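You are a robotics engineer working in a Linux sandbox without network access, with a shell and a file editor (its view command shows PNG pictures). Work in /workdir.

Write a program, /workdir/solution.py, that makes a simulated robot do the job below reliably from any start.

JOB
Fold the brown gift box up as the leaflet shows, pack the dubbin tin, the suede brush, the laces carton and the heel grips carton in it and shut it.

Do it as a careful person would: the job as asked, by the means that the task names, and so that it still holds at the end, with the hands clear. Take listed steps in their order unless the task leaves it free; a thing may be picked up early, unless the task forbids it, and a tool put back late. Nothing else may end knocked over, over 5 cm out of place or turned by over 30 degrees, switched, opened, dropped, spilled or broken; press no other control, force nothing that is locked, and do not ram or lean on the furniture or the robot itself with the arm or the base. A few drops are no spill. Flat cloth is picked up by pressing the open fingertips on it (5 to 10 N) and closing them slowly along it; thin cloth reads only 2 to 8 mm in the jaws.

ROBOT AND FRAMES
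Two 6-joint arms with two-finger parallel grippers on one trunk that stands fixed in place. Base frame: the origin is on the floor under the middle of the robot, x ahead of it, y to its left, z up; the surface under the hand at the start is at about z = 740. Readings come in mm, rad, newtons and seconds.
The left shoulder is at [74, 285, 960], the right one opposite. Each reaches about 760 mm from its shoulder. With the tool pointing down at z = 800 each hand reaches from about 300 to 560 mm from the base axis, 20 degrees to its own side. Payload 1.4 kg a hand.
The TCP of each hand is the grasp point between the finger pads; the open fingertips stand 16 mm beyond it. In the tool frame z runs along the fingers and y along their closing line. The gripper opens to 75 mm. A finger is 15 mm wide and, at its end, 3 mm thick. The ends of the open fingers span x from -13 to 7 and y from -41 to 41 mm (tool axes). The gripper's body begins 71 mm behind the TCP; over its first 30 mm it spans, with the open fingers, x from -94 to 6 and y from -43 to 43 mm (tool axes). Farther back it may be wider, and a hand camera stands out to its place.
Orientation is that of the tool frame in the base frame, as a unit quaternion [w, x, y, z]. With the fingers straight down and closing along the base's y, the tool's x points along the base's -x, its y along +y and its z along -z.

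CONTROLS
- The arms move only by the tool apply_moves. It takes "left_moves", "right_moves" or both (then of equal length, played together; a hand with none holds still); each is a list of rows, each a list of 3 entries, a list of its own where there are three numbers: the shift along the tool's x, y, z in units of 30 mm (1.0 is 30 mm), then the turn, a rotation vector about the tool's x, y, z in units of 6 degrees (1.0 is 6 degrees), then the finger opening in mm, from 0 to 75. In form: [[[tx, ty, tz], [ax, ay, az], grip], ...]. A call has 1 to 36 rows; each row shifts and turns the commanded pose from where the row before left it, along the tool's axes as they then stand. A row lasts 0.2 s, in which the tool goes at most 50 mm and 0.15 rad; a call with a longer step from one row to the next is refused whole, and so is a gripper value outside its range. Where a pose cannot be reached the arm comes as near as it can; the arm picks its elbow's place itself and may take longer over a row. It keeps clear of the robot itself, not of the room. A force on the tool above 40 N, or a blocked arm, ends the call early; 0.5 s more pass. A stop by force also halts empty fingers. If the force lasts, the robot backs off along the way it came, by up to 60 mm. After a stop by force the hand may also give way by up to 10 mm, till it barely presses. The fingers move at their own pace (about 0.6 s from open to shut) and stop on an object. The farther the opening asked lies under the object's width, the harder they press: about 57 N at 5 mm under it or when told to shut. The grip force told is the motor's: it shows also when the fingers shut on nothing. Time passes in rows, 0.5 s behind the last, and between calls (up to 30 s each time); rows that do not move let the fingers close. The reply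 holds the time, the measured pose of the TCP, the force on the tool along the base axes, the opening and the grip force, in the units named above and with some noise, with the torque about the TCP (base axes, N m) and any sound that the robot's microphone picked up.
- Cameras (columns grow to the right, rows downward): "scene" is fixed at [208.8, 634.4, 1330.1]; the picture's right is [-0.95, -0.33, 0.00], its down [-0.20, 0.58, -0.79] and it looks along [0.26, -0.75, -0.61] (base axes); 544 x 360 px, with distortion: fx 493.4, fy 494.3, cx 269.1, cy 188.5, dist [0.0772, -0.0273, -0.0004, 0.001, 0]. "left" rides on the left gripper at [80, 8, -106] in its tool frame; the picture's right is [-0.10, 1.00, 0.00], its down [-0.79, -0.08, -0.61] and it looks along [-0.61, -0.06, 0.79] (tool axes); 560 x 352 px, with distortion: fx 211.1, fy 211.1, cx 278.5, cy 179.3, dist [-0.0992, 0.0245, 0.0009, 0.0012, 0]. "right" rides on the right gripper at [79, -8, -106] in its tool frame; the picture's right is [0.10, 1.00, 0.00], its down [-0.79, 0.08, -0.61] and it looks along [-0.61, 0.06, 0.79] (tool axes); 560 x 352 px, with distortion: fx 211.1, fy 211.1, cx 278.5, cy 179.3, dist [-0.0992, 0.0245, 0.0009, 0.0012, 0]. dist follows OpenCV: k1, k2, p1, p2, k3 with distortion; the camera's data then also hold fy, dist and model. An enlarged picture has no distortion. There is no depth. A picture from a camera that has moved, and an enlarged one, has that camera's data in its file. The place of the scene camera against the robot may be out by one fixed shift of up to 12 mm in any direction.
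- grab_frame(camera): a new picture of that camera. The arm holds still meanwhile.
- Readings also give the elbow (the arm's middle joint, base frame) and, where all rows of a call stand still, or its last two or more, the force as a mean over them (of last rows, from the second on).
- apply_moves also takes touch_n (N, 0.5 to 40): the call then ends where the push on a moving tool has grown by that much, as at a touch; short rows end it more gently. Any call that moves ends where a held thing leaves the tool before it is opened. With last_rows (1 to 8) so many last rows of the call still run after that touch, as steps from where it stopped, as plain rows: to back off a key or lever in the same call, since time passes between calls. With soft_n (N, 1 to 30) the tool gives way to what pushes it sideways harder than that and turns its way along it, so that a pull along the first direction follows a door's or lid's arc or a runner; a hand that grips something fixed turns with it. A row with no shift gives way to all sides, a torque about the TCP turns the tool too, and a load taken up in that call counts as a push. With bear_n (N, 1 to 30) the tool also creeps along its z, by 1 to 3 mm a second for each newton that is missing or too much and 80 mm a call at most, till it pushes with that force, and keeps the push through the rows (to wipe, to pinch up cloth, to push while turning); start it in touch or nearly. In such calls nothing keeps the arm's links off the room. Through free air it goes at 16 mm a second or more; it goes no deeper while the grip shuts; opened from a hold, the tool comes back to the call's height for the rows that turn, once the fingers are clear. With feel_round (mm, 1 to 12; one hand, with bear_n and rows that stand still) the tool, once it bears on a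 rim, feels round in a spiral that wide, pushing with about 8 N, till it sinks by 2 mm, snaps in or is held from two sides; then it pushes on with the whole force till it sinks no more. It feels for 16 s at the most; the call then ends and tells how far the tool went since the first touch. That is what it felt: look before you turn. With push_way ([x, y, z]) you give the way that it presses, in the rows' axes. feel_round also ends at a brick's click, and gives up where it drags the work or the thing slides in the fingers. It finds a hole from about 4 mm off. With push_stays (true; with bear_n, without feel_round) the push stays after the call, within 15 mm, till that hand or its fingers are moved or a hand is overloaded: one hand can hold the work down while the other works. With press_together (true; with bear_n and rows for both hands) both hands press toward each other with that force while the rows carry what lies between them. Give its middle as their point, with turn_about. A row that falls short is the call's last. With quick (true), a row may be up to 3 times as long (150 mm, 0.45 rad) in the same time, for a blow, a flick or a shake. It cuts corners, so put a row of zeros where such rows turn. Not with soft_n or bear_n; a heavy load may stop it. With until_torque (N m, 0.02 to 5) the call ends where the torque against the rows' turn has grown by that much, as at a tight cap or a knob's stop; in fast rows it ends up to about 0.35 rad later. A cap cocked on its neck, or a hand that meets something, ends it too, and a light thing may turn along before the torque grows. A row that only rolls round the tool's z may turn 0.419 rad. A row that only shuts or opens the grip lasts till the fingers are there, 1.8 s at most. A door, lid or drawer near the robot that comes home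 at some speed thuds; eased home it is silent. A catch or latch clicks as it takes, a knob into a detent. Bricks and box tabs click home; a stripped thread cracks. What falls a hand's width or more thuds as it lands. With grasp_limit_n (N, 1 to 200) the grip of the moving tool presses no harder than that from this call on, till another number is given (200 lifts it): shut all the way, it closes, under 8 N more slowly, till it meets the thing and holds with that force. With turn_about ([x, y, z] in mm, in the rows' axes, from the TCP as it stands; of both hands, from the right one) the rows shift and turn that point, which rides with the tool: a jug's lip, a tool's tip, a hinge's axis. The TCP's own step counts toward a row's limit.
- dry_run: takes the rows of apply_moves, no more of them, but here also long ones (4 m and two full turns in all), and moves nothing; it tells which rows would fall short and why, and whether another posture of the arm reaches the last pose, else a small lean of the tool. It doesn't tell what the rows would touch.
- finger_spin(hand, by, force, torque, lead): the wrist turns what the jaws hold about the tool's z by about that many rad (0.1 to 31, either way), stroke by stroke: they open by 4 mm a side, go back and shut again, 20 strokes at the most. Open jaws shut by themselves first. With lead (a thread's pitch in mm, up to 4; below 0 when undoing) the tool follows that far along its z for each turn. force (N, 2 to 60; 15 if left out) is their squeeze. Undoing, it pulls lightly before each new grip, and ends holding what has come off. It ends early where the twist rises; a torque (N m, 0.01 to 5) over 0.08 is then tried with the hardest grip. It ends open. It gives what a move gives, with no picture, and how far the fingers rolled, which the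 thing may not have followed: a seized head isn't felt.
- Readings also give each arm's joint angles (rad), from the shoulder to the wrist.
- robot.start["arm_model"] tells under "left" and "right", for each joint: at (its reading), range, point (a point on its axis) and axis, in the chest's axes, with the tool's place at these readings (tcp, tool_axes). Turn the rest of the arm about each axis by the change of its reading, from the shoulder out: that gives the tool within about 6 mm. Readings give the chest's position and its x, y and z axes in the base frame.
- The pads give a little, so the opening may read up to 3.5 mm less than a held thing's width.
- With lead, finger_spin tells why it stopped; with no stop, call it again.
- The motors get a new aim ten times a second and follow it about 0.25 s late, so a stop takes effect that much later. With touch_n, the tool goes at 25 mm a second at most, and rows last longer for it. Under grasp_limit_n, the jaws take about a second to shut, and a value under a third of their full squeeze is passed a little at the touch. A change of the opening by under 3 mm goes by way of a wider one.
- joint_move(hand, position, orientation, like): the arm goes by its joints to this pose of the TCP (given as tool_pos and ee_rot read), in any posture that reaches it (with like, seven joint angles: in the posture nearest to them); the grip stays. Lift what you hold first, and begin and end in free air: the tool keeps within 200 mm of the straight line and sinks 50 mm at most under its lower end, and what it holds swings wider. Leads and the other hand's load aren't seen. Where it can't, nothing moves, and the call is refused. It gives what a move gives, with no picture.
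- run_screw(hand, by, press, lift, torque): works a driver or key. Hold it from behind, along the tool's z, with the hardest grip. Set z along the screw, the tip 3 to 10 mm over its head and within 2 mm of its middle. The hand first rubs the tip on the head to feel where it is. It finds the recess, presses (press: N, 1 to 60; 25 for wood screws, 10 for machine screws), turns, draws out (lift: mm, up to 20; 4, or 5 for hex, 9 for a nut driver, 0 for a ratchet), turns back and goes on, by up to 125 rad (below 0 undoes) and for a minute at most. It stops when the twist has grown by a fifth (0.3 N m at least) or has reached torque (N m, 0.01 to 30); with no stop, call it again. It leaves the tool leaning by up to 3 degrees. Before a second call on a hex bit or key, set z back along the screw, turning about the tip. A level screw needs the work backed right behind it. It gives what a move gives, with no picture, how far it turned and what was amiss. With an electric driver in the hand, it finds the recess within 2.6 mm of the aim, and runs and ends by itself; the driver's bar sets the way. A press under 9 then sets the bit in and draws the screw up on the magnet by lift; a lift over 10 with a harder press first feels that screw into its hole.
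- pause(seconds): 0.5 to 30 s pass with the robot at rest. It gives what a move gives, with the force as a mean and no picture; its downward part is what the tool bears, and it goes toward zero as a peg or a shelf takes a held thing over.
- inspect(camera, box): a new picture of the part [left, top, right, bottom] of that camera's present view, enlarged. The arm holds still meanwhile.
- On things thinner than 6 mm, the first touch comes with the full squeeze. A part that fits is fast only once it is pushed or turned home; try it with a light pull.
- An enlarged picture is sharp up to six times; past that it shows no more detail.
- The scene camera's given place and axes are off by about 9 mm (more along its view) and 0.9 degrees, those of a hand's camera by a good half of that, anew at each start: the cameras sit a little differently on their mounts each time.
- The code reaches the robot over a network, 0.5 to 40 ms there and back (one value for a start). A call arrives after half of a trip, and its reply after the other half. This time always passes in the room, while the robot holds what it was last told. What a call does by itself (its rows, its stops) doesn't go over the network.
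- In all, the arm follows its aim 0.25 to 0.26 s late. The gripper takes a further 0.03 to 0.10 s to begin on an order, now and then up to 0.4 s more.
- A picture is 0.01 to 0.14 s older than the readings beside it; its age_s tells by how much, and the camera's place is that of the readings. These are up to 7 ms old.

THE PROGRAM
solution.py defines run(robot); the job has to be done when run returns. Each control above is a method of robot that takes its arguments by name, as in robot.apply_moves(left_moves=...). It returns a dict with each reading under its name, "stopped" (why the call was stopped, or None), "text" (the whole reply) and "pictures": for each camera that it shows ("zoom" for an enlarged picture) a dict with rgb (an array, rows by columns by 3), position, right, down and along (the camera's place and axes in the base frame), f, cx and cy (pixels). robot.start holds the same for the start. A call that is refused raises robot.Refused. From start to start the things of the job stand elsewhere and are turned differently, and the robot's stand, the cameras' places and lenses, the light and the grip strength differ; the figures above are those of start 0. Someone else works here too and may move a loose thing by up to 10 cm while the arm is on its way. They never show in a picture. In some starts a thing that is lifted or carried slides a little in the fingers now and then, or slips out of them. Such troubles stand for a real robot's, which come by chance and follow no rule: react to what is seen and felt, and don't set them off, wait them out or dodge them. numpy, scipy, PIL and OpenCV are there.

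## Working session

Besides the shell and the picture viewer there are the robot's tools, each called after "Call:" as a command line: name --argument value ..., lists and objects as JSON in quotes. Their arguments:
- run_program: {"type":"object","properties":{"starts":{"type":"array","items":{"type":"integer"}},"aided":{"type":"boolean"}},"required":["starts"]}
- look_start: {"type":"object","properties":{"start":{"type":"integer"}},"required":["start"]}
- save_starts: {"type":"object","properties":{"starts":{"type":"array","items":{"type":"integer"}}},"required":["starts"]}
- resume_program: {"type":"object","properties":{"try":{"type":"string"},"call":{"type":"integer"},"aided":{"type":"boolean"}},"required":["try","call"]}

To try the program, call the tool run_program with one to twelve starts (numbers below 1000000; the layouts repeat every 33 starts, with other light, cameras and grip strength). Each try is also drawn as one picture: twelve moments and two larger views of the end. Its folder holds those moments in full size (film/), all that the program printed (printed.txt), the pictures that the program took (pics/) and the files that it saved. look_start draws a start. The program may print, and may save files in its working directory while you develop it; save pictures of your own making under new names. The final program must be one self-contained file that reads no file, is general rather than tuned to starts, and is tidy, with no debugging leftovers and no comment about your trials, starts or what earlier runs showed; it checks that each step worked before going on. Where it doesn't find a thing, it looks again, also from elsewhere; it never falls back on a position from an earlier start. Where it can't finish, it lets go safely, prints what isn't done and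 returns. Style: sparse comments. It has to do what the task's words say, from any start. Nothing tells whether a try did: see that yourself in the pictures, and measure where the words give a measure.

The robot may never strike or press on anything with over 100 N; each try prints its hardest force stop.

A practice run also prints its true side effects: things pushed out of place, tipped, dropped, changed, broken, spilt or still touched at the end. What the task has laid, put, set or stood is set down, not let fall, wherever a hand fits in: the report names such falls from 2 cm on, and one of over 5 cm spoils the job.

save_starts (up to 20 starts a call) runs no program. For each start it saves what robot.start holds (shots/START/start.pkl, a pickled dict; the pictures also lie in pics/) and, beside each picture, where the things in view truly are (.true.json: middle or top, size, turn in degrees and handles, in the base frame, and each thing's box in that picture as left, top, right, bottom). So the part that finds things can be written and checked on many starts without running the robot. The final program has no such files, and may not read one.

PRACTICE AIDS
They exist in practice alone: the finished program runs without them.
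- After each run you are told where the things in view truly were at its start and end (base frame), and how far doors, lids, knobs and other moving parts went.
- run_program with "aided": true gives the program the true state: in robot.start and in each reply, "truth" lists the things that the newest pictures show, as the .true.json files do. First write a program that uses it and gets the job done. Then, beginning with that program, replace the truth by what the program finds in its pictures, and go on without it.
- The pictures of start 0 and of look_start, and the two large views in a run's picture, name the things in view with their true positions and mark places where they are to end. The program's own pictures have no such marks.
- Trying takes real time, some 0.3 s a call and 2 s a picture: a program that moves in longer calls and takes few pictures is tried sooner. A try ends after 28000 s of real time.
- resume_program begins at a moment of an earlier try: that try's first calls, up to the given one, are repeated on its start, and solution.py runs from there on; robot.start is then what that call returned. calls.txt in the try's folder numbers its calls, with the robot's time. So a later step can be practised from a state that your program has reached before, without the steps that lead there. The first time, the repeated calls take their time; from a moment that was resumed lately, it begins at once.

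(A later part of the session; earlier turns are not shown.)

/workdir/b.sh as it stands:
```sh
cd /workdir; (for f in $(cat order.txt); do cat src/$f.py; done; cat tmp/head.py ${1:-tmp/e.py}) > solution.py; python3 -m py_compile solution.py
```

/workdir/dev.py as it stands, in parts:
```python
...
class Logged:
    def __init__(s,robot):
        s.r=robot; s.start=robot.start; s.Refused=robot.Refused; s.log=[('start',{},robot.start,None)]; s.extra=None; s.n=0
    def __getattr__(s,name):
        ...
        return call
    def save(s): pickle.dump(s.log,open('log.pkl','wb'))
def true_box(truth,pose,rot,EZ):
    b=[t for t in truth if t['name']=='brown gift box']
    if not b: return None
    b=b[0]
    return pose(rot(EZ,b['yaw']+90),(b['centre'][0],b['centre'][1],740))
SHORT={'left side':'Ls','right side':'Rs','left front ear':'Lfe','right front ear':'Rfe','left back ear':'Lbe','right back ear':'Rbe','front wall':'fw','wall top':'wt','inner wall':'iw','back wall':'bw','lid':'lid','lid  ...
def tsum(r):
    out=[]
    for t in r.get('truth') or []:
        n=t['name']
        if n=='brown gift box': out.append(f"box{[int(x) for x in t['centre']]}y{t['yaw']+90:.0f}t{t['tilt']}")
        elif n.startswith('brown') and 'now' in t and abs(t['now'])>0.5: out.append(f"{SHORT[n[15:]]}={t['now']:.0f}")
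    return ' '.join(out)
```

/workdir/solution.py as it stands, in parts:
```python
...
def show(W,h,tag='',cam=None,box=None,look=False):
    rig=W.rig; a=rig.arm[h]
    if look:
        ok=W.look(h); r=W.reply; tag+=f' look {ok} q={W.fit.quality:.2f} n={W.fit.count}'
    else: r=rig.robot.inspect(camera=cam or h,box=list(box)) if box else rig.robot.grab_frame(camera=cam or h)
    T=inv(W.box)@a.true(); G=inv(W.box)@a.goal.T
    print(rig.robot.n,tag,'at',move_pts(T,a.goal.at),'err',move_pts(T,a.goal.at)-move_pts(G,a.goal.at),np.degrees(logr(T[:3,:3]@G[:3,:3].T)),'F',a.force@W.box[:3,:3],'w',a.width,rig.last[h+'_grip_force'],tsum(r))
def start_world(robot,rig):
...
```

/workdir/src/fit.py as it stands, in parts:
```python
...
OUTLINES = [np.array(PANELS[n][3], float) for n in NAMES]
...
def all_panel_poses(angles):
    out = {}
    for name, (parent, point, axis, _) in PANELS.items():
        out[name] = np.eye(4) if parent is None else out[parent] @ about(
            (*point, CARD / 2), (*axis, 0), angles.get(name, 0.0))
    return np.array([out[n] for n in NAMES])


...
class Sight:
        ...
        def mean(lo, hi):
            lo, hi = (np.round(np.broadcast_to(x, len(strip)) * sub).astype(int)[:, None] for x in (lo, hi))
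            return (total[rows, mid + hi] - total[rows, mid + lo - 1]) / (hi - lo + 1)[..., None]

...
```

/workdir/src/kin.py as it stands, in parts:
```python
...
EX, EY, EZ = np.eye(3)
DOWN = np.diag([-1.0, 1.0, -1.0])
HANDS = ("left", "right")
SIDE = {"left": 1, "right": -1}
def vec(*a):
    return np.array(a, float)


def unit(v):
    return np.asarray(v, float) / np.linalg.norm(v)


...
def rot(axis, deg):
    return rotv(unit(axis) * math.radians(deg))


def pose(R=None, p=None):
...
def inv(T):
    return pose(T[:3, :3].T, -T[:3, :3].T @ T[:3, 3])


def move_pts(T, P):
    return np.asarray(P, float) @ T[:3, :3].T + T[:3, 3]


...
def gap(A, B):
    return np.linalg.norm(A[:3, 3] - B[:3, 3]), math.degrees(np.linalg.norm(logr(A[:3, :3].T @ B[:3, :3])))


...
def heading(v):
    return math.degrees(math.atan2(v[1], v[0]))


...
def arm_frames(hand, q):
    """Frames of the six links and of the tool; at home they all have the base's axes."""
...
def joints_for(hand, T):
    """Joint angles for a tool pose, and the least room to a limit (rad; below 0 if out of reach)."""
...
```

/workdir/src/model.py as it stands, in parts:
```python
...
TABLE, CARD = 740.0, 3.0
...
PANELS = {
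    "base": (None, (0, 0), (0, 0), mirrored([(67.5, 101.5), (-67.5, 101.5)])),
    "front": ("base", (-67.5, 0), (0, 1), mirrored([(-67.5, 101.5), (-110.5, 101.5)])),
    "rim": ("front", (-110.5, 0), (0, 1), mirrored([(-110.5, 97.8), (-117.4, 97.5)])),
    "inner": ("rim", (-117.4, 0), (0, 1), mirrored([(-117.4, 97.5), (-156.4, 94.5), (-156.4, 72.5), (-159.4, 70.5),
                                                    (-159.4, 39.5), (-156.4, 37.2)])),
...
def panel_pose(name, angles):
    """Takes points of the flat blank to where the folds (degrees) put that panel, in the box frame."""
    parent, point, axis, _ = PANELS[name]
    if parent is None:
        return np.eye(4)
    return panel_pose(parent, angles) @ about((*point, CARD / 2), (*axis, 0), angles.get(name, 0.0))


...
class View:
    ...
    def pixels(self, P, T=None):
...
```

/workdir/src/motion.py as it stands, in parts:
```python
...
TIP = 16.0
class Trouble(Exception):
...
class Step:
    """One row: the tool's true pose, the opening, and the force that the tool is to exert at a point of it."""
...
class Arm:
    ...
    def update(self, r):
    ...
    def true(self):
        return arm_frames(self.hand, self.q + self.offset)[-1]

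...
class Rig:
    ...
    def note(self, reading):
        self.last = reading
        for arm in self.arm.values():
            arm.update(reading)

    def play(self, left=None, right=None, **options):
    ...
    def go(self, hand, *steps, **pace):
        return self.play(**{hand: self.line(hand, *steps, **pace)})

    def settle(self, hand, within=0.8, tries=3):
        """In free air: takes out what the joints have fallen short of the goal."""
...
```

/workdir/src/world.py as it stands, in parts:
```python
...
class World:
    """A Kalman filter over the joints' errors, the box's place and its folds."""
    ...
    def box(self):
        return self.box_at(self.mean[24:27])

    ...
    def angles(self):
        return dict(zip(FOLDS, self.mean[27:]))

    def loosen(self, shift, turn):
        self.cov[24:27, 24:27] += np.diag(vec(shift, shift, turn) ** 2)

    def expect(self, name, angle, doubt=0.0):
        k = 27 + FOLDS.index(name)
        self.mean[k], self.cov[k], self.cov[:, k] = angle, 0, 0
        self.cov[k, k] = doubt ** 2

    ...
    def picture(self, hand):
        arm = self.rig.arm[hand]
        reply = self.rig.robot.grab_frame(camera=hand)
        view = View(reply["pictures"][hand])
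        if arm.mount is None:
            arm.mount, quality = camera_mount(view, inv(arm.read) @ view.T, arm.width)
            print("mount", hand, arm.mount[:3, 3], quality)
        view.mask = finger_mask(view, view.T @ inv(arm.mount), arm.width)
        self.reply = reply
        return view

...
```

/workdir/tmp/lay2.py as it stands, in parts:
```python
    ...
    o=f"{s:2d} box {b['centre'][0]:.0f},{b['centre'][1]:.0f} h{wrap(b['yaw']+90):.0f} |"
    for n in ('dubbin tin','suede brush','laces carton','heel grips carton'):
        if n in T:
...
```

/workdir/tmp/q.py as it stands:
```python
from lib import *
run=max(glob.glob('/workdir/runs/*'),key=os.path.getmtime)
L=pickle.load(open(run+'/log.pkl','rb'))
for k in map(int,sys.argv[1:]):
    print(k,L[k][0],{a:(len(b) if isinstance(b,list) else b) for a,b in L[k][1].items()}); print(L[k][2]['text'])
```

```bash
cd /workdir && cat > src/plan.py <<'EOF'


# ---------------------------------------------------------------- room to move

FINGER = np.array([(x, y, z) for z, thick, slant in ((16, 3, -4), (0, 6, -18), (-16, 10, -28), (-32, 16, -39),
                                                    (-52, 24, -58)) for x, y in ((6, 0), (6, thick), (slant, 0),
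                                                                                 (slant, thick / 2))], float)
# Balls (x, y, z, radius) on the tool, on the wrist and on the forearm.
ON_TOOL = np.array([(x, y, -82, 13) for x in (-84, -57, -30, -4) for y in (-38, 0, 38)]
                   + [(-44, 0, z, 32) for z in (-115, -140, -166)]
                   + [(10, 0, -120, 10), (35, 0, -120, 10), (60, 0, -120, 10), (88, 0, -116, 22)], float)
ON_WRIST = np.array([(45, 0, -74, 33), (75, 0, -74, 33), (0, 0, -37, 36), (0, 0, 0, 44)], float)
ON_FOREARM = np.array([(245 * t, 0, 60 * t, 38) for t in (0, 0.2, 0.4, 0.6, 0.8)], float)
RADII = np.r_[np.zeros(2 * len(FINGER)), ON_TOOL[:, 3], ON_WRIST[:, 3], ON_FOREARM[:, 3]]
ON_FINGER = np.arange(len(RADII)) < 2 * len(FINGER)
BOUNDS = np.array([(*o.min(0), 0, *o.max(0), CARD) for o in OUTLINES]).reshape(-1, 2, 3)


def hull(hand, step):
    frames = arm_frames(hand, joints_for(hand, step.T)[0])
    finger = FINGER + (0, step.grip / 2, 0)
    return np.r_[move_pts(step.T, np.r_[finger, finger * (1, -1, 1), ON_TOOL[:, :3]]),
                 move_pts(frames[3], ON_WRIST[:, :3]), move_pts(frames[2], ON_FOREARM[:, :3])]


class Room:
    """What stands in the way of one arm: blocks (pose, corners), the table and the other arm."""

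    def __init__(self, hand, card, blocks, other):
        self.hand, self.other, self.cards = hand, other, len(card)
        self.frames = np.array([inv(T) for T, _ in card + blocks])
        self.bounds = np.array([b for _, b in card + blocks], float)

    def clearance(self, step, touching=False):
        P = hull(self.hand, step)
        local = P @ self.frames[:, :3, :3].transpose(0, 2, 1) + self.frames[:, None, :3, 3]
        out = np.maximum(self.bounds[:, None, 0] - local, local - self.bounds[:, None, 1])
        d = np.linalg.norm(np.maximum(out, 0), axis=2) + np.minimum(out.max(2), 0) - RADII
        level = P[:, 2] - TABLE - RADII
        if touching:
            d[:self.cards, ON_FINGER], level[ON_FINGER] = 99, 99
        apart = np.linalg.norm(P[:, None] - self.other, axis=2) - RADII[:, None] - RADII
        return min(d.min(), level.min(), apart.min() - 8)


def raised(hand, T, lift):
    """That much higher, and drawn in toward the shoulder if it has to be."""
    inward = unit((vec(60, 300 * SIDE[hand], 0) - T[:3, 3]) * (1, 1, 0))
    for back in range(0, 80, 10):
        out = pose(p=lift * EZ + back * inward) @ T
        if joints_for(hand, out)[1] > 0.03:
            break
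    return out


def by_joints(hand, a, b, degrees=5.0):
    qa, qb = joints_for(hand, a.T)[0], joints_for(hand, b.T)[0]
    n = math.ceil(max(np.degrees(abs(qb - qa) / (0.8, 1, 1, 1.4, 1.4, 1.6)).max() / degrees, 1))
    return [Step(arm_frames(hand, qa + (qb - qa) * (i + 1) / n)[-1], b.grip, at=b.at) for i in range(n - 1)] + [b]
EOF
cat > src/job.py <<'EOF'


# ---------------------------------------------------------------- the job

OTHER = {"left": "right", "right": "left"}
PRESS = 18.0


def grip_frame(flip, lean, tilt):
    """The tool over a crease: closing across it, leaning along it toward the camera, tilted with the fold."""
    return rot(EX, tilt) @ rot(EZ, 90 - 90 * flip) @ DOWN @ rot(EY, -lean)


class Way:
    """One way of setting a hand to a crease. Places are (y, z) across the crease."""

    def __init__(self, world, name, hand, flip, lean, along=0.0):
        self.world, self.name, self.hand, self.flip, self.lean, self.along = world, name, hand, flip, lean, along
        self.fix()

    def fix(self):
        self.C = self.world.crease(self.name) @ pose(p=self.along * EX)

    def step(self, tilt, place, grip, finger=0.0, press=0.0):
        """Puts the fingertips' line at that place; finger is how far outward of the jaws' middle it is taken."""
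        at = vec(1 + np.clip(self.lean, -5, 5), self.flip * finger, TIP)
        R = grip_frame(self.flip, self.lean, tilt)
        return Step(self.C @ pose(R, vec(0, *place) - R @ at), grip, -press * EZ, at)


def polar(r, deg, aside=0.0):
    """A place r along a panel folded by deg, and that far off its outer face."""
    a = math.radians(deg)
    return vec(r * math.cos(a) + aside * math.sin(a), r * math.sin(a) - aside * math.cos(a))


class Job:
    def __init__(self, robot):
        self.robot, self.rig = robot, Rig(robot)
        self.world = None
        self.blocks = []

    def room(self, hand, other=None, angles=None):
        W = self.world
        frames = W.box @ all_panel_poses({**W.angles, **(angles or {})})
        other = hull(OTHER[hand], other or self.rig.arm[OTHER[hand]].goal)
        return Room(hand, list(zip(frames, BOUNDS)), self.blocks, other)

    def travel(self, hand, goal):
        arm, room = self.rig.arm[hand], self.room(hand)
        first = Step(arm.goal.T, goal.grip)
        need = min(15, room.clearance(first), room.clearance(goal)) - 1
        best = None
        for up, down in ((0, 0), (40, 0), (0, 40), (40, 40), (90, 40), (40, 90), (90, 90), (160, 160), (230, 230)):
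            a, b = Step(raised(hand, first.T, up), goal.grip), Step(raised(hand, goal.T, down), goal.grip)
            path = by_joints(hand, first, a)[:99 * up] + by_joints(hand, a, b)[:-1] + [b][:down] + by_joints(hand, b, goal)
            if min(arm.room(s.T) for s in path) < 0:
                continue
            clear = min(room.clearance(s) for s in path)
            if best is None or clear > best[0]:
                best = clear, path
            if clear >= need:
                break
        if best is None or best[0] < min(need, 4):
            raise Trouble(f"no free way for the {hand} hand")
        self.rig.play(**{hand: best[1]})

    def rest_step(self, hand):
        return Step(pose(DOWN, (270, 290 * SIDE[hand], 900)), 75)

    def rest(self, hand):
        if gap(self.rig.arm[hand].goal.T, self.rest_step(hand).T)[0] > 30:
            self.travel(hand, self.rest_step(hand))

    def merit(self, hand, steps, other=None, angles=None):
        """Above 0 if the steps can be done; higher with more room for the joints and round the hand."""
        arm = self.rig.arm[hand]
        joints = math.degrees(min(arm.room(s.T) for s in steps)) - 2
        if joints < 0:
            return joints - 50
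        room = self.room(hand, other or self.rest_step(OTHER[hand]), angles)
        return min(joints, min(room.clearance(s, True) for s in steps) - 3, 10)

    def choose(self, name, steps, hands=HANDS, alongs=(0,), leans=(0, 10, 20, 30, -10), **around):
        ways = [Way(self.world, name, h, f, lean, a) for h in hands for f in (1, -1) for lean in leans for a in alongs]
        merits = [self.merit(w.hand, steps(w), **around) for w in ways]
        k = int(np.argmax([m - 0.12 * abs(w.lean) if m > 0 else m - 9 for m, w in zip(merits, ways)]))
        print("way", name, ways[k].hand, ways[k].flip, ways[k].lean, ways[k].along, "merit", round(merits[k], 1))
        if merits[k] <= 0:
            raise Trouble(f"no way to reach the {name}")
        return ways[k]

    def look(self, hand):
        if not self.world.look(hand):
            raise Trouble("the box is not where it was")

    def lift(self, name, length, top=68, alongs=(0,)):
        """Pinches a flat panel between its edge and a fingertip behind its crease, and tips it up."""
        rig, W = self.rig, self.world
        wide = length + 18

        def over(w, z, press=0.0, grip=wide):
            return w.step(-5, (-10, z), grip, -wide / 2, press)

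        def tipped(w, deg, inset, grip=0.0, press=PRESS, back=0.0):
            chord = polar(length, deg) + (inset, 0)
            place = polar(back, heading(chord) + 90) + (-inset, 0.5)
            return w.step(heading(chord), place, grip, -(grip or np.linalg.norm(chord)) / 2, press)

        way = self.choose(name, lambda w: [over(w, 40), over(w, 0), tipped(w, top / 2, 10, 50),
                                           tipped(w, top, 10, 50), tipped(w, top, 10, 55, 0, 30)], alongs=alongs)
        hand = way.hand
        self.rest(OTHER[hand])
        self.travel(hand, over(way, 60))
        for z in (25, 12):
            self.look(hand)
            way.fix()
            rig.go(hand, over(way, z), speed=10)
        rig.settle(hand)
        rig.go(hand, over(way, -0.5, 3), over(way, -0.5, PRESS), speed=3)
        rig.play(**{hand: [over(way, -0.5, PRESS, 0)] * 3}, grasp_limit_n=16)
        inset = rig.arm[hand].width - length
        print("inset", inset)
        rig.play(**{hand: [tipped(way, deg, inset) for deg in range(0, top + 1, 4)]})
        self.mark(hand, "lifted")
        rig.play(**{hand: [tipped(way, top, inset, 55, 4)] * 2 + [tipped(way, top, inset, 55, 0, back)
                                                                for back in (4, 12, 30)]})
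        W.loosen(6, 3)
        W.expect(name, 0.573 * (top - 13), 8)
        return hand

    def bend(self, name, length, most, hold, flat=False, alongs=(0,)):
        """Takes a raised panel between the jaws and bends it past upright, so that it stays near upright."""
        rig, W = self.rig, self.world
        deep, first = length / 2, max(W.angles[name], 55)

        def on(w, deg, r, grip, press=0.0):
            return w.step(deg - 90, polar(r, deg), grip, 0, press)

        def pressed(w, tilt, deg, grip, press):
            return w.step(tilt, polar(deep, deg, 1.5), grip, grip / 2, press)

        way = self.choose(name, lambda w: [on(w, first, 60, 45), on(w, first, deep, 45), on(w, 100, deep, 3),
                                           on(w, most, deep, 3)], alongs=alongs)
        hand = way.hand
        self.rest(OTHER[hand])
        self.travel(hand, on(way, first, 65, 45))
        self.look(hand)
        way.fix()
        first = max(W.angles[name], 55)
        rig.go(hand, on(way, first, 55, 45), on(way, first, deep + 2, 45), speed=12)
        rig.play(**{hand: [on(way, first, deep + 2, 0)] * 2 + [on(way, first, deep, 0)] * 3}, grasp_limit_n=40)
        print("pinch", rig.arm[hand].width)
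        rig.play(**{hand: [on(way, deg, deep, 0, 2) for deg in np.arange(first, most + 1, 4.5)]})
        self.mark(hand, "bent")
        if flat:
            rig.play(**{hand: [pressed(way, t, most, g, 4) for t, g in ((52, 8), (45, 12), (35, 16), (25, 22), (12, 28), (0, 34))]})
            self.mark(hand, "open")
            rig.play(**{hand: [pressed(way, -5, deg, 34, 4 + (deg - most) / 4) for deg in range(most, 181, 5)]})
            self.mark(hand, "flat")
        if hold:
            self.robot.pause(seconds=hold)
        if flat:
            rig.go(hand, way.step(0, (-deep, 25), 34, 17), way.step(0, (-deep, 70), 34, 17), speed=10)
            W.expect(name, 92, 8)
        else:
            back = 0.6 * most - 8
            rig.play(**{hand: [on(way, deg, deep, 0) for deg in np.arange(most, back, -6)]})
            rig.go(hand, *[on(way, back, deep + 2, 45)] * 3, on(way, back, 65, 45))
            W.expect(name, back, 8)
        W.loosen(6, 3)
        self.look(hand)
EOF
python3 - <<'EOF'
import re
s=open('/workdir/src/world.py').read()
s=s.replace('''    def loosen(self''','''    def crease(self, name):
        """x along the crease, y the way its panel lies when flat, z the way it rises."""
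        parent, point, axis, _ = PANELS[name]
        a = vec(*axis, 0)
        return self.box @ panel_pose(parent, self.angles) @ pose(np.c_[a, np.cross(EZ, a), EZ], (*point, CARD / 2))

    def loosen(self''')
open('/workdir/src/world.py','w').write(s)
EOF
echo "kin model motion fit world plan job" > order.txt
cat > tmp/head.py <<'EOF'
import sys,glob,os,pickle,copy,traceback; sys.path.insert(0,'/workdir')
from dev import *
TN={'front':'front wall','rim':'wall top','inner':'inner wall','back':'back wall','lid':'lid','flap':'lid flap'}
for _s,_n in((1,'left'),(-1,'right')):
    TN['side',_s]=_n+' side'; TN['front ear',_s]=_n+' front ear'; TN['back ear',_s]=_n+' back ear'; TN['wing',_s]=_n+' lid wing'
USE_TRUTH=True
def take_truth(W,r):
    T={t['name']:t for t in r.get('truth') or []}
    for k,n in TN.items():
        t=T.get('brown gift box '+n)
        if t: W.expect(k,t['now'],0)
    B=true_box(T.values(),pose,rot,EZ)
    if B is not None:
        W.mean[24:27]=B[0,3],B[1,3],heading(B[:3,0]); W.cov[24:27]=0; W.cov[:,24:27]=0; W.cov[24:27,24:27]=np.diag([1,1,.3])
_pic=World.picture
def _picture(W,hand):
    v=_pic(W,hand)
    W.rig.robot.meta[W.rig.robot.n]=dict(mean=W.mean.copy(),cov=W.cov.copy(),mount=W.rig.arm[hand].mount,travel=W.rig.arm[hand].travel.copy())
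    if USE_TRUTH: take_truth(W,W.reply)
    return v
World.picture=_picture
_look=World.look
def _lk(W,hand,*a,**k):
    ok=_look(W,hand,*a,**k); print(W.rig.robot.n,'look',hand,ok,f'q={W.fit.quality:.2f} n={W.fit.count}',tsum(W.reply)); return ok or USE_TRUTH
World.look=_lk
def mark(J,h,tag='',cam=None,box=None):
    rig=J.rig; a=rig.arm[h]; W=J.world; snd=[l for l in rig.last['text'].split('\n') if 'sound' in l.lower() or 'click' in l.lower()]
    r=rig.robot.inspect(camera=cam or h,box=list(box)) if box else rig.robot.grab_frame(camera=cam or h)
    T=inv(W.box)@a.true(); G=inv(W.box)@a.goal.T
    print(rig.robot.n,tag,'at',move_pts(T,a.goal.at),'err',move_pts(T,a.goal.at)-move_pts(G,a.goal.at),'F',a.force@W.box[:3,:3],'w',a.width,rig.last[h+'_grip_force'],tsum(r),*snd)
Job.mark=mark
def zoom(J,p=(0,0,20),half=90):
    v=View(J.scene0); c=v.pixels(move_pts(J.world.box,p)); c=np.clip(c,(half,half*.66),v.size-(half,half*.66))
    J.robot.inspect(camera='scene',box=[int(c[0]-half),int(c[1]-half*.66),int(c[0]+half),int(c[1]+half*.66)])
def ckpt(J,name):
    r=J.robot; r.pause(seconds=0.5); J.rig.note(r.log[-1][2])
    W={k:v for k,v in J.world.__dict__.items() if k not in('rig','fit','view','reply','seen')}
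    arms={h:{**a.__dict__,'goal':a.goal.__dict__} for h,a in J.rig.arm.items()}
    j={k:v for k,v in J.__dict__.items() if k not in('robot','rig','world')}
    os.makedirs('/workdir/ck',exist_ok=True)
    pickle.dump((name,r.n,W,arms,j),open(f"ck_{name}_{r.n}_{J.rig.last['clock']:.1f}.pkl",'wb')); print('CKPT',name,'call',r.n)
def restore(J):
    fs=sorted(glob.glob(f"/workdir/runs/*/ck_*_{J.robot.start['clock']:.1f}.pkl"),key=os.path.getmtime)
    name,n,W,arms,j=pickle.load(open(fs[-1],'rb')); J.robot.n=n; J.robot.n0=n
    J.world=World.__new__(World); J.world.__dict__.update(W); J.world.rig=J.rig; J.__dict__.update(j)
    for h,a in arms.items():
        g=Step(np.eye(4),0); g.__dict__.update(a['goal']); J.rig.arm[h].__dict__.update({**a,'goal':g})
    print('resumed',name,n); return name
def run(robot):
    robot=Logged(robot); J=Job(robot); rig=J.rig
    robot.extra=lambda:{h:(a.aim.copy(),a.goal.T.copy(),a.q_goal.copy(),a.way.copy()) for h,a in rig.arm.items()}
    try:
        done=restore(J) if robot.start['clock']>0.01 else None
        if done is None: J.scene0=robot.start['pictures']['scene']
        names=[n for n,_ in STAGES]
        for n,f in STAGES[names.index(done)+1 if done else 0:]:
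            f(J); ckpt(J,n)
    except Trouble as e:
        print('TROUBLE',e, traceback.format_exc().split('\n')[-9:-2:2])
        for c in('scene','left','right'): print(tsum(robot.grab_frame(camera=c)))
    finally: robot.save()
def truth_start(J):
    B=true_box(J.robot.start['truth'],pose,rot,EZ)
    J.world=World(J.rig,(B[0,3],B[1,3],heading(B[:3,0])),(2,2,1))
    for t in J.robot.start['truth']:
        if t['name'] in('dubbin tin','suede brush','laces carton','heel grips carton'):
            J.blocks.append((pose(rot(EZ,t['yaw']),t['centre']),np.array([-.5,.5])[:,None]*t['size']))
    for h in HANDS:
        J.rest(OTHER[h]); J.travel(h,Step(J.world.box@pose(DOWN,(-20,70*SIDE[h],130)),75)); J.look(h)
EOF
python3 - <<'EOF'
s=open('/workdir/dev.py').read()
s=s.replace("s.extra=None; s.n=0","s.extra=None; s.n=0; s.n0=0; s.meta={}")
s=s.replace("def save(s): pickle.dump(s.log,open('log.pkl','wb'))","def save(s): pickle.dump([('skip',{},{},None)]*s.n0+s.log,open('log.pkl','wb')); pickle.dump(s.meta,open('meta.pkl','wb'))")
open('/workdir/dev.py','w').write(s)
EOF
cat > tmp/e.py <<'EOF'
def sides(J):
    for s in(-1,1):
        J.lift(('side',s),41.1); J.bend(('side',s),41.1,145,5)
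STAGES=[('start',truth_start),('sides',sides)]
EOF
sh b.sh && echo ok
```

```text
ok
```

Call:
run_program --starts '[4]' --aided true

```text
start 4: the program ran to its end; ended at 21 s after 20 calls; force stops 1, the hardest at 40 N; side effects: gift is still touched; picture: runs/021_start4/film.png
truly, at the start (base frame, mm): brown gift box middle [369.0, -44.0, 741.0], turned -91.0 degrees; dubbin tin middle [432.0, 230.0, 751.0], turned 20.0 degrees; brown gift box inside top [370.0, -44.0, 743.0], turned -91.0 degrees; suede brush middle [327.0, 188.0, 753.0], turned 8.0 degrees; laces carton middle [494.0, -262.0, 749.0], turned 38.0 degrees; heel grips carton middle [277.0, -295.0, 749.0], turned 24.0 degrees; brown gift box right front ear middle [275.0, -165.0, 741.0], turned to -0.0 degrees (shut 90.0, open 0.0); brown gift box right side middle [366.0, -168.0, 741.0], turned to 0.0 degrees (shut 90.0, open 0.0); brown gift box front wall middle [279.0, -43.0, 741.0], turned to -0.0 degrees (shut 90.0, open 0.0); brown gift box wall top middle [255.0, -42.0, 741.0], turned to -0.0 degrees (shut 90.0, open 0.0); brown gift box inner wall middle [230.0, -41.0, 741.0], turned to 0.0 degrees (shut 90.0, open 0.0); brown gift box left front ear middle [280.0, 80.0, 741.0], turned to -0.0 degrees (shut 90.0, open 0.0); brown gift box right back ear middle [455.0, -169.0, 741.0], turned to 0.0 degrees (shut 90.0, open 0.0); brown gift box left side middle [371.0, 79.0, 741.0], turned to 0.0 degrees (shut 90.0, open 0.0); brown gift box back wall middle [458.0, -46.0, 741.0], turned to -0.0 degrees (shut 90.0, open 0.0); brown gift box left back ear middle [460.0, 77.0, 741.0], turned to 0.0 degrees (shut 90.0, open 0.0)
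truly, at the end (base frame, mm): brown gift box middle [369.0, -49.0, 741.0], turned -91.0 degrees; dubbin tin middle [432.0, 230.0, 751.0], turned 20.0 degrees; brown gift box inside top [371.0, -49.0, 743.0], turned -91.0 degrees; suede brush middle [327.0, 188.0, 753.0], turned 8.0 degrees; laces carton middle [494.0, -262.0, 749.0], turned 38.0 degrees; heel grips carton middle [277.0, -295.0, 749.0], turned 24.0 degrees; brown gift box right side middle [367.0, -172.0, 742.0], turned to 0.2 degrees (shut 90.0, open 0.0); brown gift box right front ear middle [275.0, -170.0, 742.0], turned to 0.0 degrees (shut 90.0, open 0.0); brown gift box right back ear middle [455.0, -174.0, 742.0], turned to 0.3 degrees (shut 90.0, open 0.0); brown gift box front wall middle [280.0, -47.0, 742.0], turned to 0.0 degrees (shut 90.0, open 0.0); skate wheel middle [292.0, 377.0, 776.0], turned 0.0 degrees; brown gift box back wall middle [459.0, -51.0, 741.0], turned to 0.1 degrees (shut 90.0, open 0.0); brown gift box wall top middle [255.0, -46.0, 742.0], turned to -0.0 degrees (shut 90.0, open 0.0); brown gift box inner wall middle [231.0, -46.0, 742.0], turned to -0.0 degrees (shut 90.0, open 0.0); brown gift box right lid wing middle [543.0, -166.0, 742.0], turned to 0.0 degrees (shut 90.0, open 0.0); thumb nut middle [373.0, 362.0, 756.0], turned -90.0 degrees
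truly, parts that move: brown gift box right front ear turns from 90 (shut) to 0 (open) degrees: -0 at the start, -0 to -0 on the way, 0 at the end; brown gift box right side turns from 90 (shut) to 0 (open) degrees: 0 at the start, 0 to 0.2 on the way, 0.2 at the end; brown gift box front wall turns from 90 (shut) to 0 (open) degrees: -0 at the start, -0 to -0 on the way, 0 at the end; brown gift box wall top turns from 90 (shut) to 0 (open) degrees: -0 at the start, -0 to -0 on the way, -0 at the end; brown gift box inner wall turns from 90 (shut) to 0 (open) degrees: 0 at the start, 0 to 0 on the way, -0 at the end; brown gift box left front ear turns from 90 (shut) to 0 (open) degrees: -0 at the start, -0 to -0 on the way, -0 at the end; brown gift box right back ear turns from 90 (shut) to 0 (open) degrees: 0 at the start, 0 to 0.3 on the way, 0.3 at the end; brown gift box left side turns from 90 (shut) to 0 (open) degrees: 0 at the start, 0 to 0 on the way, 0 at the end
mount left [  74.2    7.5 -100.5] 0.6141383647918701
3 look left True q=0.49 n=272 box[369, -44, 741]y-1t0
mount right [  77.7   -9.6 -108. ] 0.6575418710708618
6 look right True q=0.57 n=261 box[369, -44, 741]y-1t0
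CKPT start call 7
way ('side', -1) right -1 30 0 merit 10
9 look right True q=0.57 n=233 box[369, -44, 741]y-1t0
11 look right True q=0.53 n=209 box[369, -44, 741]y-1t0
TROUBLE stopped in row 1 (right hand): the force on the tool passed its limit at 40 N (the readings are from after the stop); the commanded pose is now the measured one ["    J.lift(('side',s),41.1); J.bend(('side',s),41.1,145,5)", '  File "solution.py", line 887, in lift', '    ~~~~~~~~^^^^^^^^^^^^^^^^^^^^^^^^^^^^^^^^^^^^^^^^^^^^^^^^^^^^^^^^^^^^^', '    raise Trouble(why)']
box[369, -49, 741]y-1t0
box[369, -49, 741]y-1t0
box[369, -49, 741]y-1t0
```

```bash
cd /workdir && ./py tmp/q.py 12 13 14 15 16 17 | grep -E "^[0-9]+ apply|right_(tool_pos|ft_force|grip|joint)|stopped" | cut -c1-170; sed -n '/^def exp/,$p' runs/016_start0/solution.py | head -5; cat > tmp/b.py <<'EOF'
from lib import *
class R: pass
r=R(); r.start=pickle.load(open('shots/4/start.pkl','rb')); J=Job(r)
J.world=World(J.rig,(369,-44,-1),(2,2,1))
for f in(1,-1):
  for lean in (0,10,20,30,-10):
    w=Way(J.world,('side',-1),'right',f,lean)
    ss=[w.step(t,(-10,0.5),50,-25) for t in(-5,30,58)]
    print(f,lean,[round(math.degrees(J.rig.arm['right'].room(s.T))) for s in ss],np.degrees(joints_for('right',ss[-1].T)[0]),[round(J.room('right',J.rest_step('left')).clearance(s,True)) for s in ss])
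EOF
./py tmp/b.py
```

```text
12 apply_moves {'right_moves': 2}
right_tool_pos: [359.3, -171.1, 763.6]
right_ft_force: [0.2, 0.2, 4.5]
right_gripper_width: 59.0
right_grip_force: 0.1
right_joint angles: [0.435, 0.353, 0.0, 2.464, -0.173, 1.73, 0.4]
13 apply_moves {'right_moves': 1}
right_tool_pos: [358.8, -169.1, 764.2]
right_ft_force: [-2.4, -1.7, -2.9]
right_gripper_width: 59.0
right_grip_force: 0.0
right_joint angles: [0.436, 0.351, 0.0, 2.464, -0.175, 1.717, 0.387]
14 apply_moves {'right_moves': 1}
right_tool_pos: [360.3, -169.2, 766.2]
right_ft_force: [-0.8, 0.5, -5.7]
right_gripper_width: 59.0
right_grip_force: 0.0
right_joint angles: [0.435, 0.347, 0.0, 2.456, -0.164, 1.712, 0.377]
15 apply_moves {'right_moves': 1}
right_tool_pos: [361.8, -168.3, 768.0]
right_ft_force: [4.3, 1.9, -2.2]
right_gripper_width: 59.0
right_grip_force: 0.1
right_joint angles: [0.435, 0.34, 0.0, 2.459, -0.171, 1.716, 0.384]
16 apply_moves {'right_moves': 9}
right_tool_pos: [352.7, -172.0, 753.6]
right_ft_force: [-5.4, 1.9, 27.1]
right_gripper_width: 58.6
right_grip_force: 0.0
right_joint angles: [0.447, 0.384, 0.0, 2.473, -0.19, 1.738, 0.387]
17 apply_moves {'right_moves': 3, 'grasp_limit_n': 16}
right_tool_pos: [355.9, -173.8, 757.4]
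right_ft_force: [-3.4, -1.5, 6.7]
right_gripper_width: 48.3
right_grip_force: 1.2
right_joint angles: [0.445, 0.372, 0.0, 2.473, -0.192, 1.749, 0.382]
stopped in row 1 (right hand): the force on the tool passed its limit at 40 N (the readings are from after the stop); the commanded pose is now the measured one
def exp(robot,rig):
    W,S=start_world(robot,rig)
    h='right'; N=('side',-1)
    rig.go('left',Step(pose(DOWN,(300,250,980)),75)); rig.go(h,S(DOWN,(0,-60,130),75))
    show(W,h,'high',look=True)
1 0 [-35, -15, -1] [  49.2   67.4   74.3   89.2  122.9 -113.8] [80, 64, 26]
1 10 [-39, -15, -11] [  46.8   72.9   62.4   99.3  115.6 -113.3] [81, 65, 26]
1 20 [-43, -16, -23] [  43.7   81.1   45.8  111.3  109.  -113.5] [70, 62, 23]
1 30 [-47, -18, -43] [  40.5   97.2   13.8  131.   102.6 -114. ] [48, 53, 18]
1 -10 [-33, -16, 3] [  51.4   62.8   84.9   79.   130.3 -115.1] [66, 51, 19]
-1 0 [56, 26, -17] [ 40.7  83.6  38.4 104.8 129.3  59.2] [80, 64, 27]
-1 10 [56, 38, -3] [ 43.5  74.5  55.6  91.3 135.9  57.1] [81, 65, 27]
-1 20 [45, 51, 10] [ 46.6  66.8  71.   77.9 142.2  54.3] [71, 62, 26]
-1 30 [35, 47, 24] [ 49.5  60.2  84.7  63.6 148.5  49.8] [50, 53, 23]
-1 -10 [42, 14, -33] [ 37.9  96.5  13.8 121.4 122.7  60.6] [66, 51, 19]
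```

```bash
cd /workdir && python3 - <<'EOF'
s=open('/workdir/src/job.py').read()
s=s.replace('''        rig.go(hand, over(way, -0.5, 3), over(way, -0.5, PRESS), speed=3)
        rig.play(**{hand: [over(way, -0.5, PRESS, 0)] * 3}, grasp_limit_n=16)
''','''        rig.go(hand, over(way, -0.5, 3), over(way, -0.5, 6), speed=3)
        self.mark(hand, "down")
        rig.play(**{hand: [way.step(-5, (-10, -0.5), g, -g / 2, 6) for g in (wide - 3.3, wide - 6.6, wide - 10)]},
                 grasp_limit_n=14)
        self.mark(hand, "near")
        rig.play(**{hand: [way.step(-5, (-10, -0.5), g, 5 - wide / 2, f)
                           for g, f in ((wide - 10, 10), (wide - 10, PRESS), (wide - 10, PRESS), (wide - 16, PRESS), (0, PRESS))]})
        self.mark(hand, "shut")
''').replace("PRESS = 18.0","PRESS = 15.0")
open('/workdir/src/job.py','w').write(s)
EOF
sh b.sh
```

```text
(no output)
```

Call:
resume_program --try "021_start4" --call 7 --aided true

```text
start 4: the program ran to its end; ended at 31 s after 19 calls; force stops 0; side effects: gift is still touched; gift right side is still touched; picture: runs/022_start4/film.png
truly, at the start (base frame, mm): brown gift box middle [369.0, -44.0, 741.0], turned -91.0 degrees; dubbin tin middle [432.0, 230.0, 751.0], turned 20.0 degrees; brown gift box inside top [370.0, -44.0, 743.0], turned -91.0 degrees; suede brush middle [327.0, 188.0, 753.0], turned 8.0 degrees; laces carton middle [494.0, -262.0, 749.0], turned 38.0 degrees; heel grips carton middle [277.0, -295.0, 749.0], turned 24.0 degrees; brown gift box right front ear middle [275.0, -165.0, 741.0], turned to -0.0 degrees (shut 90.0, open 0.0); brown gift box right side middle [366.0, -168.0, 741.0], turned to 0.0 degrees (shut 90.0, open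 0.0); brown gift box front wall middle [279.0, -43.0, 741.0], turned to -0.0 degrees (shut 90.0, open 0.0); brown gift box wall top middle [255.0, -42.0, 741.0], turned to -0.0 degrees (shut 90.0, open 0.0); brown gift box inner wall middle [230.0, -41.0, 741.0], turned to 0.0 degrees (shut 90.0, open 0.0); brown gift box left front ear middle [280.0, 80.0, 741.0], turned to -0.0 degrees (shut 90.0, open 0.0); brown gift box right back ear middle [455.0, -169.0, 741.0], turned to 0.0 degrees (shut 90.0, open 0.0); brown gift box left side middle [371.0, 79.0, 741.0], turned to 0.0 degrees (shut 90.0, open 0.0); brown gift box back wall middle [458.0, -46.0, 741.0], turned to -0.0 degrees (shut 90.0, open 0.0); brown gift box left back ear middle [460.0, 77.0, 741.0], turned to 0.0 degrees (shut 90.0, open 0.0)
truly, at the end (base frame, mm): brown gift box middle [369.0, -48.0, 741.0], turned -91.0 degrees; dubbin tin middle [432.0, 230.0, 751.0], turned 20.0 degrees; brown gift box inside top [371.0, -48.0, 743.0], turned -91.0 degrees; suede brush middle [327.0, 188.0, 753.0], turned 8.0 degrees; laces carton middle [494.0, -262.0, 749.0], turned 38.0 degrees; heel grips carton middle [277.0, -295.0, 749.0], turned 24.0 degrees; brown gift box right side middle [367.0, -156.0, 762.0], turned to 71.2 degrees (shut 90.0, open 0.0); brown gift box right front ear middle [276.0, -154.0, 762.0], turned to 0.0 degrees (shut 90.0, open 0.0); brown gift box right back ear middle [456.0, -157.0, 762.0], turned to 0.3 degrees (shut 90.0, open 0.0); brown gift box front wall middle [280.0, -46.0, 742.0], turned to 0.0 degrees (shut 90.0, open 0.0); brown gift box back wall middle [458.0, -49.0, 741.0], turned to 0.1 degrees (shut 90.0, open 0.0); brown gift box wall top middle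 [255.0, -45.0, 742.0], turned to -0.0 degrees (shut 90.0, open 0.0); skate wheel middle [292.0, 377.0, 776.0], turned 0.0 degrees; brown gift box inner wall middle [230.0, -45.0, 742.0], turned to -0.0 degrees (shut 90.0, open 0.0); brown gift box right lid wing middle [543.0, -164.0, 742.0], turned to 0.0 degrees (shut 90.0, open 0.0); thumb nut middle [373.0, 362.0, 756.0], turned -90.0 degrees
truly, parts that move: brown gift box right front ear turns from 90 (shut) to 0 (open) degrees: -0 at the start, -0 to -0 on the way, 0 at the end; brown gift box right side turns from 90 (shut) to 0 (open) degrees: 0 at the start, 0 to 71.2 on the way, 71.2 at the end; brown gift box front wall turns from 90 (shut) to 0 (open) degrees: -0 at the start, -0 to -0 on the way, 0 at the end; brown gift box wall top turns from 90 (shut) to 0 (open) degrees: -0 at the start, -0 to -0 on the way, -0 at the end; brown gift box inner wall turns from 90 (shut) to 0 (open) degrees: 0 at the start, 0 to 0 on the way, -0 at the end; brown gift box left front ear turns from 90 (shut) to 0 (open) degrees: -0 at the start, -0 to -0 on the way, -0 at the end; brown gift box right back ear turns from 90 (shut) to 0 (open) degrees: 0 at the start, 0 to 0.3 on the way, 0.3 at the end; brown gift box left side turns from 90 (shut) to 0 (open) degrees: 0 at the start, 0 to 0 on the way, 0 at the end
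resumed start 7
way ('side', -1) right -1 30 0 merit 10
9 look right True q=0.57 n=233 box[369, -44, 741]y-1t0
11 look right True q=0.53 n=209 box[369, -44, 741]y-1t0
17 down at [ -6.1 -94.7   2.4] err [-6.1 -3.2  1.4] F [-4.3  0.1 18.5] w 58.8 0.0 box[369, -44, 741]y-1t0
19 near at [  -6.6 -100.1    0.7] err [-6.6 -8.6 -0.3] F [-7.3 -5.2 15.5] w 49.1 0.1 box[369, -46, 741]y-1t0
21 shut at [ -8.2 -99.   -0.5] err [-8.2 -7.5 -1.5] F [-3.5 -3.2 23. ] w 40.7 14.0 box[369, -48, 742]y-1t0
inset -0.3999999999999986
23 lifted at [ -8.8 -99.6   1.1] err [-8.8  2.3 -0.9] F [-3.4 -3.9 18.7] w 38.4 10.7 box[369, -48, 741]y-1t0 Rs=71
TROUBLE the right hand cannot reach ['  File "solution.py", line 898, in lift', '    ~~~~~~~~^^^^^^^^^^^^^^^^^^^^^^^^^^^^^^^^^^^^^^^^^^^^^^^^^^^^^^^^^^^^^^^^^^^^^^^^^^^^^^^^^^^^^^', '                                                            ^^^^^^^^^^^^^^^^^^^^^^^^^^', '    raise Trouble(f"the {h} hand cannot reach")']
box[369, -48, 741]y-1t0 Rs=71
box[369, -48, 741]y-1t0 Rs=71
box[369, -48, 741]y-1t0 Rs=71
```

```bash
cd /workdir && python3 - <<'EOF'
s=open('/workdir/src/job.py').read()
a=s.index('    def lift(self'); b=s.index('    def bend(self')
s=s[:a]+'''    def lift(self, name, length, slant=-4.0, top=50, alongs=(0,)):
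        """Pinches a flat panel between its edge and a fingertip behind its crease, and tips it up."""
        rig, W = self.rig, self.world
        wide = length + 24

        def over(w, z, press=0.0, grip=wide, span=wide):
            return w.step(slant, (-16 + (wide - span) / 2, z), grip, -span / 2, press)

        def tipped(w, tilt, inset, grip=0.0, press=PRESS, back=0.0):
            side, ahead = polar(inset, tilt)[::-1]
            span = grip or ahead + math.sqrt(length ** 2 - side ** 2)
            return w.step(tilt, polar(back, tilt + 90) + (-inset, 0.5), grip, -span / 2, press)

        way = self.choose(name, lambda w: [over(w, 40), over(w, 0), tipped(w, top / 2, 14, 50),
                                           tipped(w, top, 14, 50), tipped(w, top, 14, 55, 0, 30)], alongs=alongs)
        hand = way.hand
        self.rest(OTHER[hand])
        self.travel(hand, over(way, 60))
        for z in (25, 12):
            self.look(hand)
            way.fix()
            rig.go(hand, over(way, z), speed=10)
        rig.settle(hand)
        rig.go(hand, over(way, 0, 2), over(way, 0, PRESS), speed=3)
        self.mark(hand, "down")
        rig.play(**{hand: [over(way, 0, PRESS, g, max(g, wide - 10)) for g in wide - 3.3 * np.arange(1, 7)]},
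                 grasp_limit_n=13)
        self.mark(hand, "shut")
        inset = float(np.clip(rig.arm[hand].width - length, 0, 20))
        print("inset", inset)
        rig.play(**{hand: [tipped(way, tilt, inset) for tilt in np.arange(0, top + 1, 2.5)]})
        self.mark(hand, "lifted")
        held = rig.arm[hand].width > length - 12
        rig.play(**{hand: [tipped(way, top, inset, 55, 4)] * 2 + [tipped(way, top, inset, 55, 0, back)
                                                                for back in (4, 12, 30)]})
        W.loosen(6, 3)
        W.expect(name, 26 * held, 8 * held)
        return held

'''+s[b:]
open('/workdir/src/job.py','w').write(s)
EOF
cat > tmp/e.py <<'EOF'
def lift(J,n,L,**k):
    for sl in(-4,-6,-2):
        if J.lift(n,L,sl,**k): return
    raise Trouble('no lift')
def sides(J):
    for s in(-1,1):
        lift(J,('side',s),41.1); J.bend(('side',s),41.1,145,5)
STAGES=[('start',truth_start),('sides',sides)]
EOF
sh b.sh
```

```text
(no output)
```

Call:
resume_program --try "021_start4" --call 7 --aided true

```text
start 4: the program ran to its end; ended at 118 s after 73 calls; force stops 0; side effects: none; picture: runs/023_start4/film.png
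truly, at the start (base frame, mm): brown gift box middle [369.0, -44.0, 741.0], turned -91.0 degrees; dubbin tin middle [432.0, 230.0, 751.0], turned 20.0 degrees; brown gift box inside top [370.0, -44.0, 743.0], turned -91.0 degrees; suede brush middle [327.0, 188.0, 753.0], turned 8.0 degrees; laces carton middle [494.0, -262.0, 749.0], turned 38.0 degrees; heel grips carton middle [277.0, -295.0, 749.0], turned 24.0 degrees; brown gift box right front ear middle [275.0, -165.0, 741.0], turned to -0.0 degrees (shut 90.0, open 0.0); brown gift box right side middle [366.0, -168.0, 741.0], turned to 0.0 degrees (shut 90.0, open 0.0); brown gift box front wall middle [279.0, -43.0, 741.0], turned to -0.0 degrees (shut 90.0, open 0.0); brown gift box wall top middle [255.0, -42.0, 741.0], turned to -0.0 degrees (shut 90.0, open 0.0); brown gift box inner wall middle [230.0, -41.0, 741.0], turned to 0.0 degrees (shut 90.0, open 0.0); brown gift box left front ear middle [280.0, 80.0, 741.0], turned to -0.0 degrees (shut 90.0, open 0.0); brown gift box right back ear middle [455.0, -169.0, 741.0], turned to 0.0 degrees (shut 90.0, open 0.0); brown gift box left side middle [371.0, 79.0, 741.0], turned to 0.0 degrees (shut 90.0, open 0.0); brown gift box back wall middle [458.0, -46.0, 741.0], turned to -0.0 degrees (shut 90.0, open 0.0); brown gift box left back ear middle [460.0, 77.0, 741.0], turned to 0.0 degrees (shut 90.0, open 0.0)
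truly, at the end (base frame, mm): brown gift box middle [369.0, -70.0, 741.0], turned -89.0 degrees; dubbin tin middle [432.0, 230.0, 751.0], turned 20.0 degrees; brown gift box inside top [371.0, -70.0, 743.0], turned -89.0 degrees; suede brush middle [327.0, 188.0, 753.0], turned 8.0 degrees; laces carton middle [494.0, -262.0, 749.0], turned 38.0 degrees; heel grips carton middle [277.0, -295.0, 749.0], turned 24.0 degrees; brown gift box left side middle [368.0, 50.0, 752.0], turned to 27.8 degrees (shut 90.0, open 0.0); brown gift box left back ear middle [457.0, 51.0, 752.0], turned to 0.2 degrees (shut 90.0, open 0.0); brown gift box left front ear middle [277.0, 49.0, 752.0], turned to 0.1 degrees (shut 90.0, open 0.0); brown gift box front wall middle [280.0, -71.0, 742.0], turned to 0.3 degrees (shut 90.0, open 0.0); brown gift box back wall middle [459.0, -69.0, 741.0], turned to 0.0 degrees (shut 90.0, open 0.0); brown gift box wall top middle [255.0, -72.0, 742.0], turned to 0.0 degrees (shut 90.0, open 0.0); skate wheel middle [292.0, 377.0, 776.0], turned 0.0 degrees; brown gift box inner wall middle [231.0, -72.0, 742.0], turned to -0.0 degrees (shut 90.0, open 0.0); brown gift box left lid wing middle [544.0, 45.0, 742.0], turned to 0.1 degrees (shut 90.0, open 0.0); brown gift box right side middle [371.0, -175.0, 763.0], turned to 81.6 degrees (shut 90.0, open 0.0)
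truly, parts that move: brown gift box right front ear turns from 90 (shut) to 0 (open) degrees: -0 at the start, -9.3 to -0 on the way, -1 at the end; brown gift box right side turns from 90 (shut) to 0 (open) degrees: 0 at the start, 0 to 140.6 on the way, 81.6 at the end; brown gift box front wall turns from 90 (shut) to 0 (open) degrees: -0 at the start, -0 to 0.3 on the way, 0.3 at the end; brown gift box wall top turns from 90 (shut) to 0 (open) degrees: -0 at the start, -0 to -0 on the way, 0 at the end; brown gift box inner wall turns from 90 (shut) to 0 (open) degrees: 0 at the start, 0 to 0 on the way, -0 at the end; brown gift box left front ear turns from 90 (shut) to 0 (open) degrees: -0 at the start, -0 to 0.1 on the way, 0.1 at the end; brown gift box right back ear turns from 90 (shut) to 0 (open) degrees: 0 at the start, -9.6 to 0.3 on the way, -1 at the end; brown gift box left side turns from 90 (shut) to 0 (open) degrees: 0 at the start, 0 to 62.9 on the way, 27.8 at the end
shut at [ -6.9 -95.2  -0.3] err [-6.9 -4.7 -1.8] F [-2.4  0.7 19.1] w 50.0 9.8 box[369, -50, 741]y-1t0
inset 8.899999999999999
21 lifted at [ -6.3 -84.4 -15.2] err [ -6.3   8.2 -17.2] F [-4.8 -5.5 12.7] w 0.0 39.9 box[369, -50, 741]y-1t0 Rs=9
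way ('side', -1) right -1 20 0 merit 10
24 look right True q=0.53 n=234 box[370, -49, 741]y-1t0 Rs=9
26 look right True q=0.52 n=218 box[370, -49, 741]y-1t0 Rs=9
32 down at [ -3.2 -85.9   3.1] err [-3.2 -0.4  1.6] F [-1.9  1.1 26. ] w 64.3 0.0 box[370, -49, 741]y-1t0 Rs=9
34 shut at [ -3.3 -98.2   0.4] err [-3.3 -7.7 -1.1] F [-0.4  0.7 19.1] w 47.2 1.7 box[370, -50, 741]y-1t0 Rs=9
inset 6.100000000000001
36 lifted at [ -4.4 -97.7   0.9] err [-4.4 -2.3 -1.1] F [-2.5 -5.5 17.2] w 38.0 10.9 box[370, -53, 741]y-1t0 Rs=61
way ('side', -1) right -1 20 0 merit 9.9
39 look right True q=0.51 n=221 box[370, -51, 742]y-1t0 Rs=28
pinch 2.9
43 bent at [  7.4 -77.9  25.6] err [ 7.4  6.8 12.3] F [-1.8 -2.6  8.4] w 2.1 42.6 box[382, -57, 741]y-1t0 Rs=139 Rfe=-4 Rbe=-4
47 look right True q=0.51 n=218 box[376, -67, 741]y-1t0 Rs=82 Rfe=-1 Rbe=-1
way ('side', 1) right 1 0 0 merit 10
49 look right True q=0.48 n=212 box[376, -67, 741]y-1t0
51 look right True q=0.46 n=179 box[376, -67, 741]y-1t0
57 down at [ 7.2 94.2  0.5] err [ 7.2  8.7 -1. ] F [ 0.1  0.3 17.4] w 64.7 0.8 box[376, -68, 741]y-1t0
59 shut at [ 6.9 93.7  0.7] err [ 6.9  3.2 -0.8] F [-3.6 -5.2 16.9] w 49.1 13.6 box[376, -66, 741]y0t0
inset 8.0
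61 lifted at [  4.7  82.9 -18. ] err [  4.7 -10.6 -20. ] F [ 2.4  0.3 11.9] w 0.0 1.8 box[374, -65, 741]y0t0 Ls=9 Rs=82
way ('side', 1) right 1 10 0 merit 10
64 look right True q=0.54 n=201 box[372, -68, 741]y0t0 Ls=9
66 look right True q=0.50 n=195 box[372, -68, 741]y0t0 Ls=9
72 down at [ 2.  92.1  1.4] err [ 2.   6.6 -0.1] F [ 0.9 -2.1 18.5] w 64.7 0.0 box[372, -68, 741]y0t0 Ls=9
74 shut at [  2.5 100.1   0.3] err [ 2.5  9.6 -1.2] F [ 1.5 -1.2 16.7] w 46.2 4.1 box[372, -62, 741]y0t0 Ls=9
inset 5.100000000000001
76 lifted at [ 1.6 98.  -4.3] err [ 1.6  1.6 -6.3] F [ 1.8  4.5 13.8] w 37.4 12.1 box[371, -67, 741]y0t0 Ls=63
way ('side', 1) left 1 30 0 merit -74.0
TROUBLE no way to reach the ('side', 1) ["    lift(J,('side',s),41.1); J.bend(('side',s),41.1,145,5)", '  File "solution.py", line 913, in bend', '                                       on(w, most, deep, 3)], alongs=alongs)', '    raise Trouble(f"no way to reach the {name}")']
box[369, -70, 741]y1t0 Ls=28 Rs=82
box[369, -70, 741]y1t0 Ls=28 Rs=82
box[369, -70, 741]y1t0 Ls=28 Rs=82
```

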